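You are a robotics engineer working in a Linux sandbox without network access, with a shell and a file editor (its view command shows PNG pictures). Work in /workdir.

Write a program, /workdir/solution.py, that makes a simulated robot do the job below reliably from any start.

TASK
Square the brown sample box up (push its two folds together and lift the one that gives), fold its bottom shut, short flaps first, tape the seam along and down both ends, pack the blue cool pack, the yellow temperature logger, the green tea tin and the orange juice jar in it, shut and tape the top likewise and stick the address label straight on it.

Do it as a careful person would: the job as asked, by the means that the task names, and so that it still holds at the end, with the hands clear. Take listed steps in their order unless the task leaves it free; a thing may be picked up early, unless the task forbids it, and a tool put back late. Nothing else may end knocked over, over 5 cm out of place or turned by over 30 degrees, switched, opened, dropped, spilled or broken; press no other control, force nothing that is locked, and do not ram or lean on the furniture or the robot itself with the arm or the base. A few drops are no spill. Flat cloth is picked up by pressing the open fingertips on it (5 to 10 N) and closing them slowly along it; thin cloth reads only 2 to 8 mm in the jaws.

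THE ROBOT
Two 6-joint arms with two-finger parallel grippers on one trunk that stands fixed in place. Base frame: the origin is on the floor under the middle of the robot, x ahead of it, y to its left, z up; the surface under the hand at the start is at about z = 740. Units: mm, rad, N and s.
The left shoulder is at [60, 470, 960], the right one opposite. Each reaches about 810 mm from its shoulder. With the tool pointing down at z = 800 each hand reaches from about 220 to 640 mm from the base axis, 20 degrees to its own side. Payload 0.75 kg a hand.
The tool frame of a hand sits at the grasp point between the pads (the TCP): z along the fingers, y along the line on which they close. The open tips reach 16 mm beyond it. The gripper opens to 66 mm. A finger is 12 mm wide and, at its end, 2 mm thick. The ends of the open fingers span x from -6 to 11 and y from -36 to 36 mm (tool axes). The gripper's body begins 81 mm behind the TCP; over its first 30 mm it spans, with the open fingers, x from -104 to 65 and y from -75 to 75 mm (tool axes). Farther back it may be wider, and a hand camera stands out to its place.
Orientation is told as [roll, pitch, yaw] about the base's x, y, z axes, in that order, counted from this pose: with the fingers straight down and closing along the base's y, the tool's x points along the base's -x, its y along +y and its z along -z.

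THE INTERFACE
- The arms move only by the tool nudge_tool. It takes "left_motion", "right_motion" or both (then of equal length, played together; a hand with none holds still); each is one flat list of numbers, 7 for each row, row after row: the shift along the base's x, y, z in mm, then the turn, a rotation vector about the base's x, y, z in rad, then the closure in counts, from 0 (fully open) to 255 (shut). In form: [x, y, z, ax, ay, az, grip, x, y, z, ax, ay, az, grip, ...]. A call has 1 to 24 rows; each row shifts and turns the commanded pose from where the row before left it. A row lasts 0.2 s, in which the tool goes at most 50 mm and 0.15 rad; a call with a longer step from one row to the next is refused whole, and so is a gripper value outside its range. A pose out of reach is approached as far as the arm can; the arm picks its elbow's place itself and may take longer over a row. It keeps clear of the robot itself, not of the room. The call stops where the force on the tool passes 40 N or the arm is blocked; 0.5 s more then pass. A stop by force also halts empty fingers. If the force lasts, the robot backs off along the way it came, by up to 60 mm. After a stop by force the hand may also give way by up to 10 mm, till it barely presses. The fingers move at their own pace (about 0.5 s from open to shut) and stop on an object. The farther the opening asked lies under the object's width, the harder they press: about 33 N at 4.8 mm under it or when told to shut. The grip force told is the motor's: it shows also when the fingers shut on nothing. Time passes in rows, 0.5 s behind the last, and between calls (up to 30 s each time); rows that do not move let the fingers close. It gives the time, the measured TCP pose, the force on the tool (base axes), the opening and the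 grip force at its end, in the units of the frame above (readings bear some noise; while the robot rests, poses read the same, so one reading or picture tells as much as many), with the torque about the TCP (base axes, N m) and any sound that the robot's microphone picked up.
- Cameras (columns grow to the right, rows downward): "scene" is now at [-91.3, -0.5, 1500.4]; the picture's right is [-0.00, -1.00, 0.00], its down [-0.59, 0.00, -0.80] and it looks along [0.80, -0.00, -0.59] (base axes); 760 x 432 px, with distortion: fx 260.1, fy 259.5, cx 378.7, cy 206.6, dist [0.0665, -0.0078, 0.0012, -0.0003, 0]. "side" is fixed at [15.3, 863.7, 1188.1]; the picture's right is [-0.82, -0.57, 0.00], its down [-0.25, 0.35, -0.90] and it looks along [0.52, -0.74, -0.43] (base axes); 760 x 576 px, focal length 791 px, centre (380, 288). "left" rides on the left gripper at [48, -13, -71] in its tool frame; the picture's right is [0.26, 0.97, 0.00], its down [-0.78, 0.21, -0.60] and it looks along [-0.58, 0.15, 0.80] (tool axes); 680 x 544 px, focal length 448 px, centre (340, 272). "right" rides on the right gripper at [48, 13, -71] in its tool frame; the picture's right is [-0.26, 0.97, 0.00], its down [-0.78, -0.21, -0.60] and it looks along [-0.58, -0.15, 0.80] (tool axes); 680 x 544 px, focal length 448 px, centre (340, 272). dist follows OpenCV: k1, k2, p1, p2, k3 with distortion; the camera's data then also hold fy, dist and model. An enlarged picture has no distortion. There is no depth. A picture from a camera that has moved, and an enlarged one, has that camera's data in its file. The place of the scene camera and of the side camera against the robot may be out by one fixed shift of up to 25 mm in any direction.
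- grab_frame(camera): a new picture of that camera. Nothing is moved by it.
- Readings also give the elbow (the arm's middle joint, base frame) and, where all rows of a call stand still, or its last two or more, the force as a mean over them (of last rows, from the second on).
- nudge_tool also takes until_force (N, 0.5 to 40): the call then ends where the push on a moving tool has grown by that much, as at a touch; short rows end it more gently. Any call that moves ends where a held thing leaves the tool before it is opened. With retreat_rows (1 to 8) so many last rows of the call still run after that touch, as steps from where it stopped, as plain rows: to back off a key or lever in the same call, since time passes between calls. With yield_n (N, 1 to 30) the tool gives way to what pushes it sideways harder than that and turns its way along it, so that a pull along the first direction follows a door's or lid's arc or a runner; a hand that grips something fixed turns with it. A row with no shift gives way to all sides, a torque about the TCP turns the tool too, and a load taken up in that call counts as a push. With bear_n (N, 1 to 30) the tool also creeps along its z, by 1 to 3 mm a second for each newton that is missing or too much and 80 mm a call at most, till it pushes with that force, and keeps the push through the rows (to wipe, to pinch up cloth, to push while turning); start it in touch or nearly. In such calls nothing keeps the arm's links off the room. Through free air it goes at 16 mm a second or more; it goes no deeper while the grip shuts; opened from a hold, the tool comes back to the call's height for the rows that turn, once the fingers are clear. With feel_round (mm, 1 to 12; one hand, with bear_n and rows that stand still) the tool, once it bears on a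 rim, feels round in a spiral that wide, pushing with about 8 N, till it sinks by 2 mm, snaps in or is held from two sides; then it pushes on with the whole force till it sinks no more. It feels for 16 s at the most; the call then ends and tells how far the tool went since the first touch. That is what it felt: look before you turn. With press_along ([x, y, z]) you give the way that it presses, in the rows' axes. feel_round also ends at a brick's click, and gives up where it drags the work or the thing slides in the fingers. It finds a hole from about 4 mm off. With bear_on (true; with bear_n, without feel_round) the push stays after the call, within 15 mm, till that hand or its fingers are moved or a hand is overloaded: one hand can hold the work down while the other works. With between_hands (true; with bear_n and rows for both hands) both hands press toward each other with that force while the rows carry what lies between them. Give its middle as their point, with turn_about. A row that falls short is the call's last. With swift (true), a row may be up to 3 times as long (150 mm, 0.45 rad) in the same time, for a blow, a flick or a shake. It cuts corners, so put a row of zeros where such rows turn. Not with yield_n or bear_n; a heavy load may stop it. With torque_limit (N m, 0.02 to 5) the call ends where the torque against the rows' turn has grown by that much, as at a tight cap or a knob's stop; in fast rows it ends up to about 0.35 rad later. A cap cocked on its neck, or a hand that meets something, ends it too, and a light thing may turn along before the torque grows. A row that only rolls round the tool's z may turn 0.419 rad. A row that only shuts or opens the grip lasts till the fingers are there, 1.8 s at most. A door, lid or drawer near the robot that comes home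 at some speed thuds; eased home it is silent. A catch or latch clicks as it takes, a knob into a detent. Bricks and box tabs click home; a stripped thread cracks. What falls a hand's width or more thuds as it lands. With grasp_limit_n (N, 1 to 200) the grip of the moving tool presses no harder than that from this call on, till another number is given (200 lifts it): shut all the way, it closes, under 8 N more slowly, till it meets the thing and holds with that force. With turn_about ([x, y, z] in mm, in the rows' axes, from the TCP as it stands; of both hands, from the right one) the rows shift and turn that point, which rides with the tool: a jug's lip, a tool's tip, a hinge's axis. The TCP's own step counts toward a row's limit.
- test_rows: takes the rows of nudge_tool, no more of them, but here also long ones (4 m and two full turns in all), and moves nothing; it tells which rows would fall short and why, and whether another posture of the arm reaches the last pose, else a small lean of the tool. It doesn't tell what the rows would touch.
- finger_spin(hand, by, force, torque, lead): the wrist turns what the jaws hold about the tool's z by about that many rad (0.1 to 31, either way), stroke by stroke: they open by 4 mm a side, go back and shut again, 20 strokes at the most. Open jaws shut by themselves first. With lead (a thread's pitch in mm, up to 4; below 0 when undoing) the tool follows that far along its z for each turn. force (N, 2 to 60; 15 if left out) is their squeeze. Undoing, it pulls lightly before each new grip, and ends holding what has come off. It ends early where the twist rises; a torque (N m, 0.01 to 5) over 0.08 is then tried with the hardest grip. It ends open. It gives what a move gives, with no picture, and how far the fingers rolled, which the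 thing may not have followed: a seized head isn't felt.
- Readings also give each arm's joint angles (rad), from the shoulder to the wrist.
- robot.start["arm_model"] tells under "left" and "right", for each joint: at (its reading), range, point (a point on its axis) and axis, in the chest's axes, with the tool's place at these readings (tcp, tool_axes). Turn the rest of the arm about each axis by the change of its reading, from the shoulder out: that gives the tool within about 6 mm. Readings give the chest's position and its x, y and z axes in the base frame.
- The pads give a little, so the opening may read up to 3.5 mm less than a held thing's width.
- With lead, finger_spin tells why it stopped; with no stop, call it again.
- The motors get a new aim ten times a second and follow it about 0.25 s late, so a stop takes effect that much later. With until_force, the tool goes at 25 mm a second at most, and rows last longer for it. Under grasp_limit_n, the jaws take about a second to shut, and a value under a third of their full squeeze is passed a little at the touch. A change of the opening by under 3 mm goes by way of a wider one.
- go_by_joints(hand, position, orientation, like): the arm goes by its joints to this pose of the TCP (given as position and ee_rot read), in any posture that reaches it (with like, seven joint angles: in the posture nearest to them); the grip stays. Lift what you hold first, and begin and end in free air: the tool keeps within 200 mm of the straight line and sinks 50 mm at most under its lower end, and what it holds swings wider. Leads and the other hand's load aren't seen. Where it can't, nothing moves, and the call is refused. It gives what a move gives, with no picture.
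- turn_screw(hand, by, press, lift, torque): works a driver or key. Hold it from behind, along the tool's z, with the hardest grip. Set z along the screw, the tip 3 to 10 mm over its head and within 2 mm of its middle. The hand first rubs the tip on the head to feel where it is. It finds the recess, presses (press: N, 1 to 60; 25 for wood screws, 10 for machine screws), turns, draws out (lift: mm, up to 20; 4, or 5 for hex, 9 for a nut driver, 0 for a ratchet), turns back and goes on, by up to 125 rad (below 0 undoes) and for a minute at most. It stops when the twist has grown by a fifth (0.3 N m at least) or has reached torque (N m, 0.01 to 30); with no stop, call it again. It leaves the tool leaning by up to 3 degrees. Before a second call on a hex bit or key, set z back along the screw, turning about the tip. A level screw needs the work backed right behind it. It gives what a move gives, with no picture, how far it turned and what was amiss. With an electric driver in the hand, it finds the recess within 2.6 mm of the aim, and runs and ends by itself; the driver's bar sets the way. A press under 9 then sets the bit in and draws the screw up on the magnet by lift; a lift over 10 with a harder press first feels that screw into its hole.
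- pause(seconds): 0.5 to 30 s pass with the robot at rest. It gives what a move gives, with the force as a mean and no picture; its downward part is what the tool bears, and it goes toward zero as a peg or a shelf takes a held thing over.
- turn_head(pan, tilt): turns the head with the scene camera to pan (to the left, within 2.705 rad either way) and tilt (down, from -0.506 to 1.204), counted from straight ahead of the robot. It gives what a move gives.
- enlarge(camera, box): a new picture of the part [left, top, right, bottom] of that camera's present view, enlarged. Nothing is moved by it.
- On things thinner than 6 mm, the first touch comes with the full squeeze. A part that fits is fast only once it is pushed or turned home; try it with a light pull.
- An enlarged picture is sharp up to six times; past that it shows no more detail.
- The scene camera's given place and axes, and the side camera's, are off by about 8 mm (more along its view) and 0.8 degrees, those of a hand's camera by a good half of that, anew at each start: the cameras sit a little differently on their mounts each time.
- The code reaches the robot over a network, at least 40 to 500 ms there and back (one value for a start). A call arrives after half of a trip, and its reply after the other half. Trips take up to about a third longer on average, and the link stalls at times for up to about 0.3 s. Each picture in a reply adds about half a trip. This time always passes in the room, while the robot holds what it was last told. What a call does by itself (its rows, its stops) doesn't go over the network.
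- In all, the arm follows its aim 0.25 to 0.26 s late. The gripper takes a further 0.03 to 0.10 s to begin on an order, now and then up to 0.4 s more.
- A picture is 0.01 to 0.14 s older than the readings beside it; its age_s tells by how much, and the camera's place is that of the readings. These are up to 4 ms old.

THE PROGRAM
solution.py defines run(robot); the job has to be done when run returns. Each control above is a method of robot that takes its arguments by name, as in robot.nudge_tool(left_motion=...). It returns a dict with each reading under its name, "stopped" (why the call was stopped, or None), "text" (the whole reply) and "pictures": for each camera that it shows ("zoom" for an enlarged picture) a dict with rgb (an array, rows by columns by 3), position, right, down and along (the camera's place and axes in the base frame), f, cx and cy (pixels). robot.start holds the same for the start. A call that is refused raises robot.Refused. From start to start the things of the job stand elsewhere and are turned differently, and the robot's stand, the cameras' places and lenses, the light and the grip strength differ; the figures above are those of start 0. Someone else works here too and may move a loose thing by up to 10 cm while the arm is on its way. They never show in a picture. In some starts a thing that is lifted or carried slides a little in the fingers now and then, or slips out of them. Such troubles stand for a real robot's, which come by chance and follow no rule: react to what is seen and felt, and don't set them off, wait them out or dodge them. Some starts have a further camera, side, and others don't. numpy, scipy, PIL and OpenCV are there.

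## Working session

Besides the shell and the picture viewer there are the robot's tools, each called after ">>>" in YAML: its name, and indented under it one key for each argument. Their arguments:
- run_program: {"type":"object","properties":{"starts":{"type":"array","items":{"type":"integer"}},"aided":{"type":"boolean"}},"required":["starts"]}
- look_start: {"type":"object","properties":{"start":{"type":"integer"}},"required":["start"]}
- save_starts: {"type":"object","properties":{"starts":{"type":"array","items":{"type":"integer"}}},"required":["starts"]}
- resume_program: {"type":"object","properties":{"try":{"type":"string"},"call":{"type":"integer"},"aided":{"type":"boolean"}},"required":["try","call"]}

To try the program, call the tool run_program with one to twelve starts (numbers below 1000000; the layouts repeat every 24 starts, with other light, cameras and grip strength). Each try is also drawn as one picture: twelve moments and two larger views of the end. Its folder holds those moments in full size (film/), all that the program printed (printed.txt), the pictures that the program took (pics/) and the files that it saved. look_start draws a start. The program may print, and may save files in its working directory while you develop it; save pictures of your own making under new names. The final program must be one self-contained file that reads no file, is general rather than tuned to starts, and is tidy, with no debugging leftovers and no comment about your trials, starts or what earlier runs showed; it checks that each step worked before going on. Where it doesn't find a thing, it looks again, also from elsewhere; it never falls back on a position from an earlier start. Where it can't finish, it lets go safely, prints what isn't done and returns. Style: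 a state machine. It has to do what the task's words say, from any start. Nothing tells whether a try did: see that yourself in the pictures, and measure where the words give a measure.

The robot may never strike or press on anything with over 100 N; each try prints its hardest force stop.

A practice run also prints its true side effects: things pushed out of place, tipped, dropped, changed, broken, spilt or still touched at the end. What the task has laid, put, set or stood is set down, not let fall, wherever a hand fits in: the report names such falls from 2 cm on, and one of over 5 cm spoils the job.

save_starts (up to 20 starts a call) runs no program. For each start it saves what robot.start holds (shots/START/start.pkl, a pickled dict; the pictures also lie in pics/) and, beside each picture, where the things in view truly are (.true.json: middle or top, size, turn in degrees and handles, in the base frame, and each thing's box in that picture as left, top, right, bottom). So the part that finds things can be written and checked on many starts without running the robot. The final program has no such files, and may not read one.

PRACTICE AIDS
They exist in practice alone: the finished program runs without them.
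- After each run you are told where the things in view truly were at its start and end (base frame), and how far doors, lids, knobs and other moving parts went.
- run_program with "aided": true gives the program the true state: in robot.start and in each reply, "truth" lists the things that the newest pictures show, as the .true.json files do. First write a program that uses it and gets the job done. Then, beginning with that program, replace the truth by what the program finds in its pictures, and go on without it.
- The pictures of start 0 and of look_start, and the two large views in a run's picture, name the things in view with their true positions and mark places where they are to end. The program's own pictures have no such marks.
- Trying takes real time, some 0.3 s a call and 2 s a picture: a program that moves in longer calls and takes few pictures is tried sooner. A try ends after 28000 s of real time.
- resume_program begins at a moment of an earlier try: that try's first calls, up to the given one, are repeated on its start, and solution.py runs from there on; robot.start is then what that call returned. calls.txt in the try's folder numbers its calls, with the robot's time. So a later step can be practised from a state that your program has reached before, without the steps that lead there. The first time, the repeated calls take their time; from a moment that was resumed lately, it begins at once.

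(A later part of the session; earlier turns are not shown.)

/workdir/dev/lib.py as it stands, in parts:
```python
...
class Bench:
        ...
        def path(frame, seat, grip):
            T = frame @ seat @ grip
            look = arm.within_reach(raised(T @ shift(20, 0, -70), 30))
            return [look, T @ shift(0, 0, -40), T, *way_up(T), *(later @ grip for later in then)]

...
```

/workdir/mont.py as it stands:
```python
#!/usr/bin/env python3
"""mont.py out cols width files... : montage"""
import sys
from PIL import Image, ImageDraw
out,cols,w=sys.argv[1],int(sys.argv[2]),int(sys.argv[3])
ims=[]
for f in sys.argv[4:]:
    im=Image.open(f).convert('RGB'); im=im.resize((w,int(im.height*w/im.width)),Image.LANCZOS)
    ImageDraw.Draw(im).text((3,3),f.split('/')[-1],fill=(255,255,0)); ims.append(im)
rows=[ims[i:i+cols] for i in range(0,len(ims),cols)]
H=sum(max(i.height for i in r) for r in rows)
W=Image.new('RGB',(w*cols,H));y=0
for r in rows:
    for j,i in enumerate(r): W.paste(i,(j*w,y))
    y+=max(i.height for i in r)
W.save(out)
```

View /tmp/m.png

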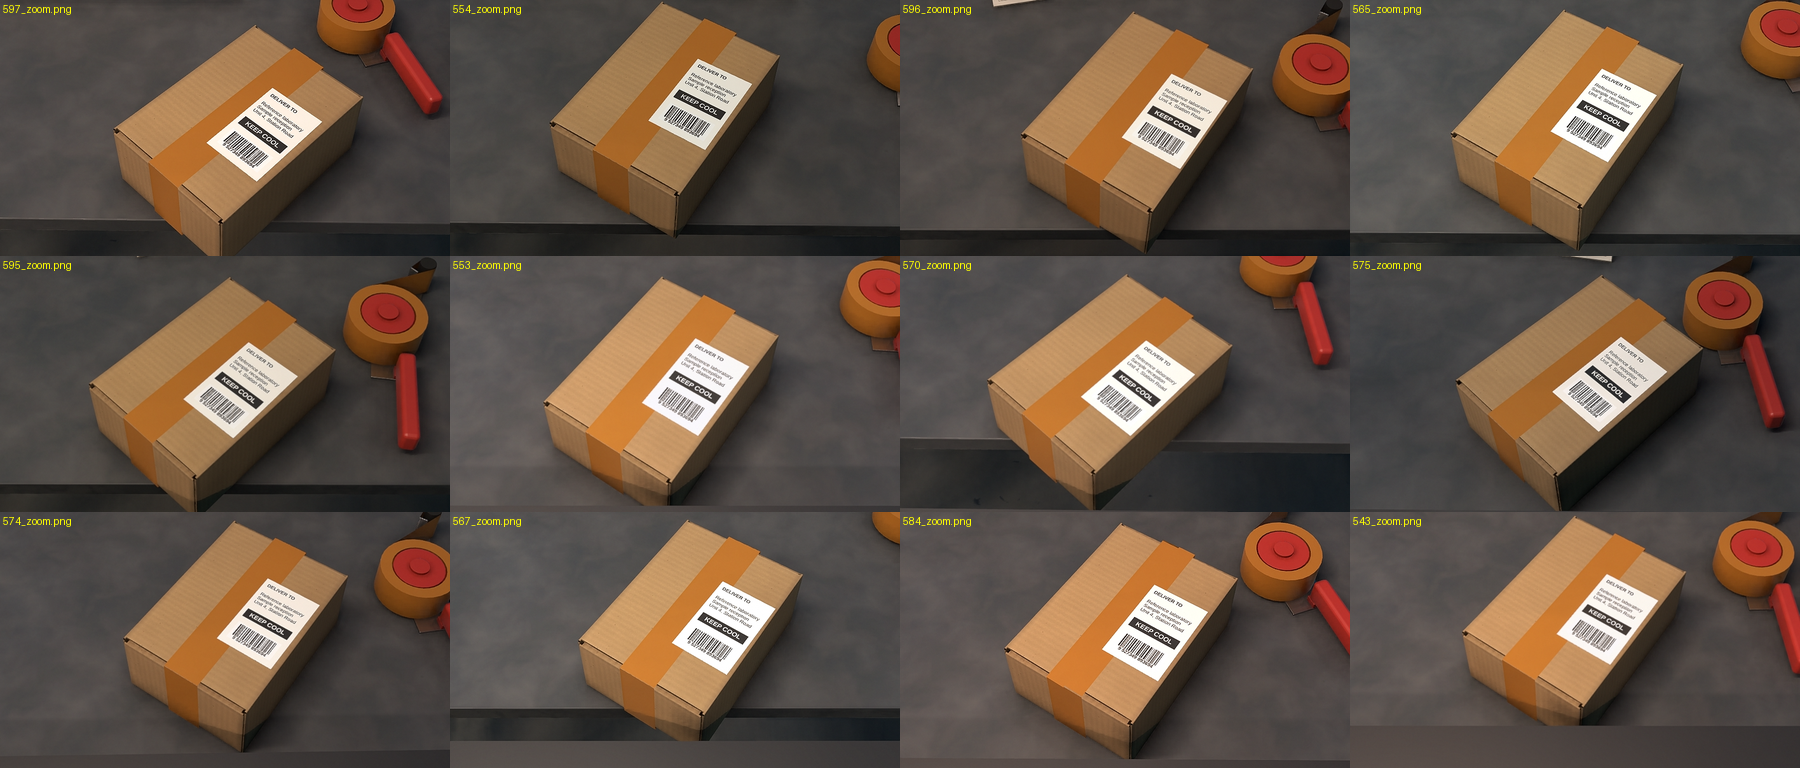

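View /tmp/far.png

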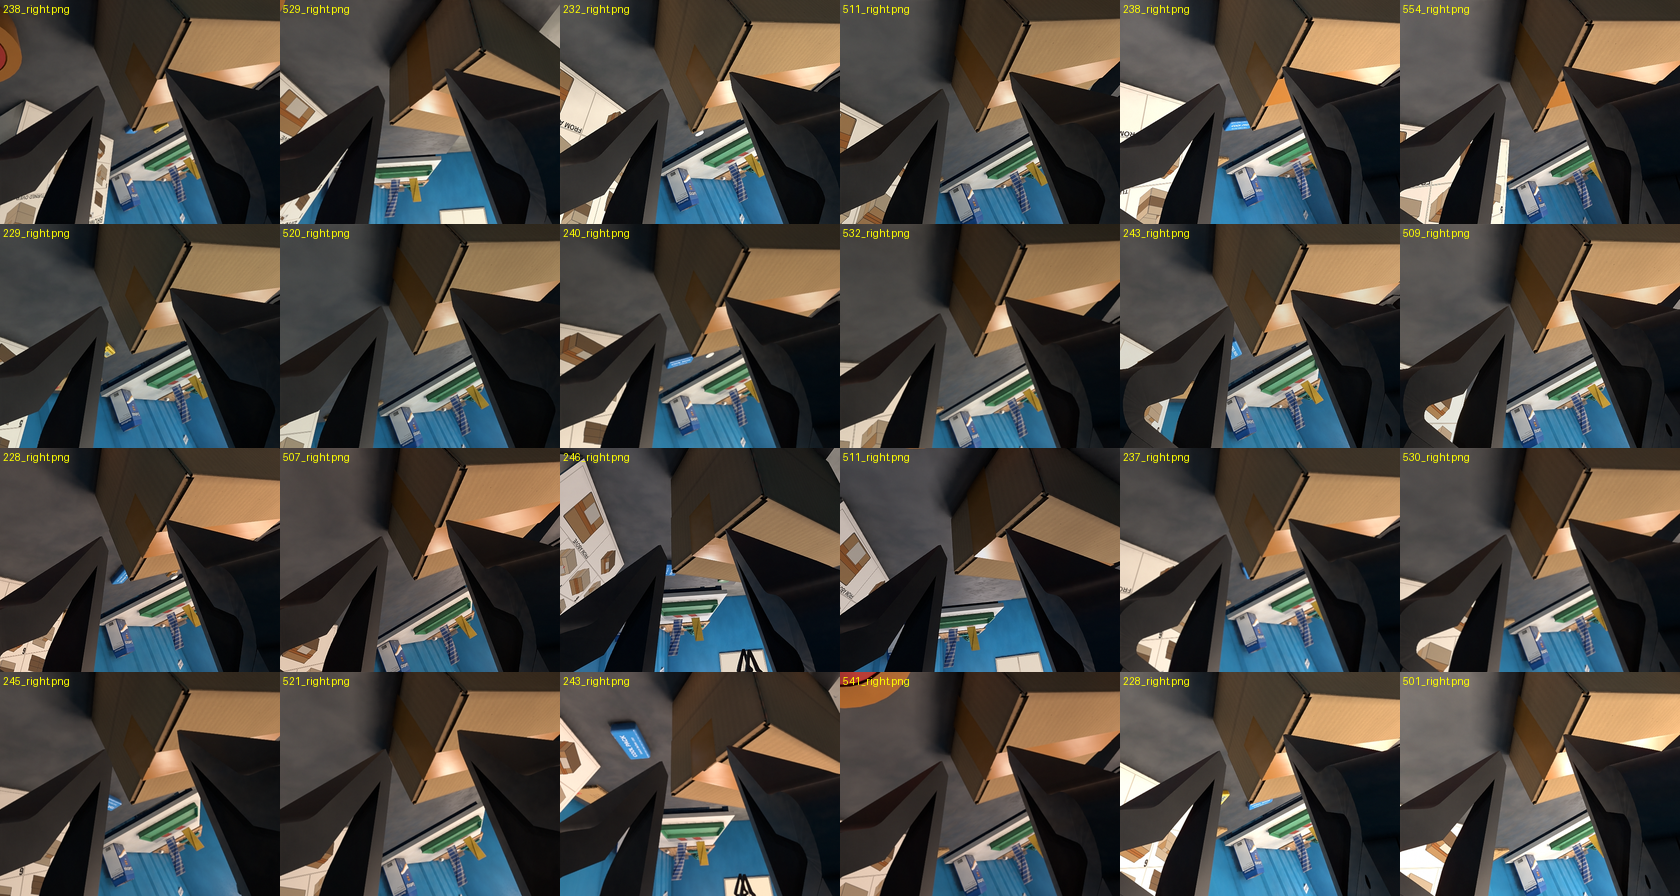

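```bash
cd /workdir && P=runs/096_start9604/pics && python3 mont.py /tmp/m2.png 3 600 $P/341_left.png $P/375_left.png $P/401_left.png $P/445_left.png $P/446_zoom.png $P/449_zoom.png; cat runs/096_start9617/printed.txt; ls runs/096_start9604
```

```text
Trouble in pack: stopped in row 8 (left hand): the held thing left the tool; the commanded pose is now the measured one
Trouble in check_packed: the cool pack is not in the box
The parcel is done.
calls.txt
film
film.png
pics
printed.txt
solution.py
```

View /tmp/m2.png

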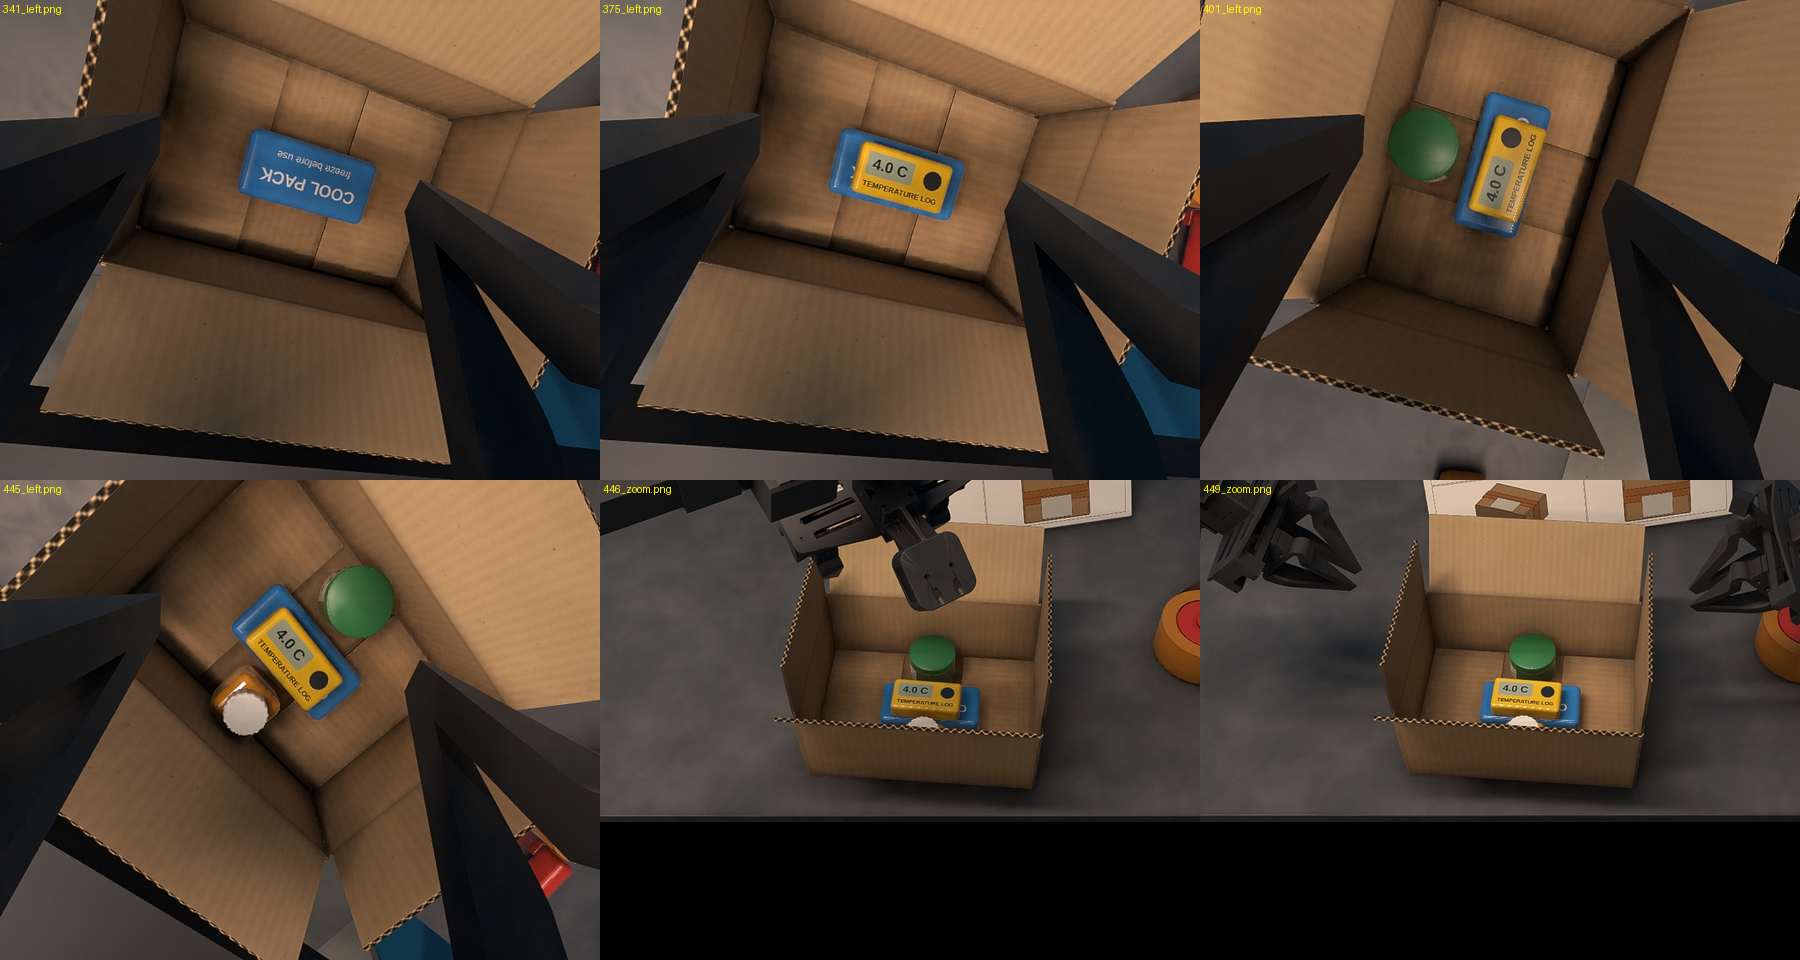

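```bash
cd /workdir && cmp solution.py runs/096_start9604/solution.py && echo same && wc -l solution.py && grep -nE "open\(|imread|imwrite|pickle|truth|np\.load|np\.save|DEBUG|debug|TODO" solution.py; sed -n 1,40p solution.py; grep -n "left the tool" runs/096_start9604/calls.txt runs/096_start9617/calls.txt | cut -c1-400; grep -n -i "thud" runs/096_start*/calls.txt | cut -c1-300 | head
```

```text
same
2400 solution.py
"""Makes up the brown sample box, packs it, tapes it shut and labels it.

Lengths are in mm, angles in degrees unless they belong to joints, poses are 4 x 4 matrices.
"""
import itertools
import re
from collections import Counter, defaultdict
from contextlib import suppress

import cv2
import numpy as np
from scipy import ndimage
from scipy.optimize import least_squares
from scipy.spatial.distance import cdist
from scipy.spatial.transform import Rotation

# ---------------------------------------------------------------- geometry

X, Y, Z = np.eye(3)
TABLE = 740.0


class Trouble(Exception):
    """A step did not go as it should."""


class Slip(Trouble):
    """What a hand held has left it."""


def vec(*values):
    return np.array(values, float)


def unit(v):
    return np.asarray(v, float) / np.linalg.norm(v)


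def pose(position=(0, 0, 0), axes=np.eye(3)):
    T = np.eye(4)
```

```bash
cd /workdir && F=$(python3 - <<'E'
import glob,os
for d in sorted(glob.glob('runs/096_start*')):
    ps=sorted(glob.glob(d+'/pics/*.png'))
    n=lambda p:int(os.path.basename(p).split('_')[0])
    L=[p for p in ps if p.endswith('_left.png') and 330<n(p)<480]
    print(L[-1])
E
) && echo $F && python3 mont.py /tmp/m3.png 4 420 $F
```

```text
runs/096_start9600/pics/415_left.png runs/096_start9602/pics/400_left.png runs/096_start9604/pics/445_left.png runs/096_start9606/pics/410_left.png runs/096_start9608/pics/420_left.png runs/096_start9610/pics/393_left.png runs/096_start9613/pics/394_left.png runs/096_start9614/pics/394_left.png runs/096_start9617/pics/415_left.png runs/096_start9621/pics/408_left.png runs/096_start9622/pics/428_left.png runs/096_start9623/pics/391_left.png
```

View /tmp/m3.png

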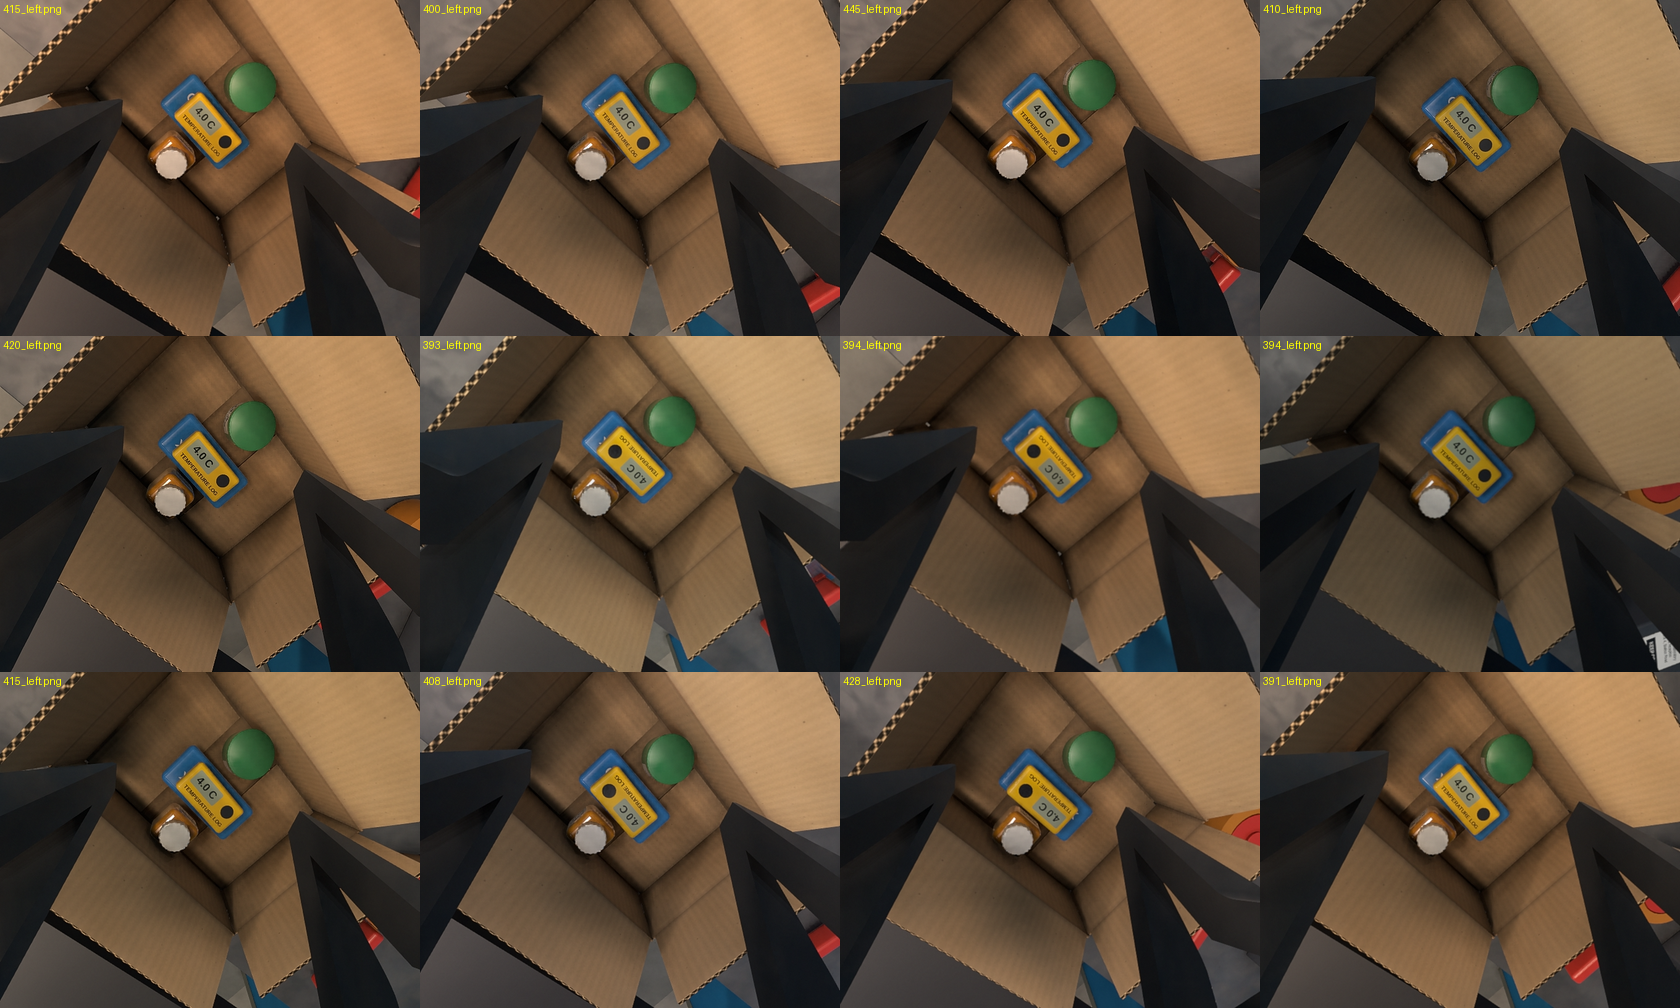

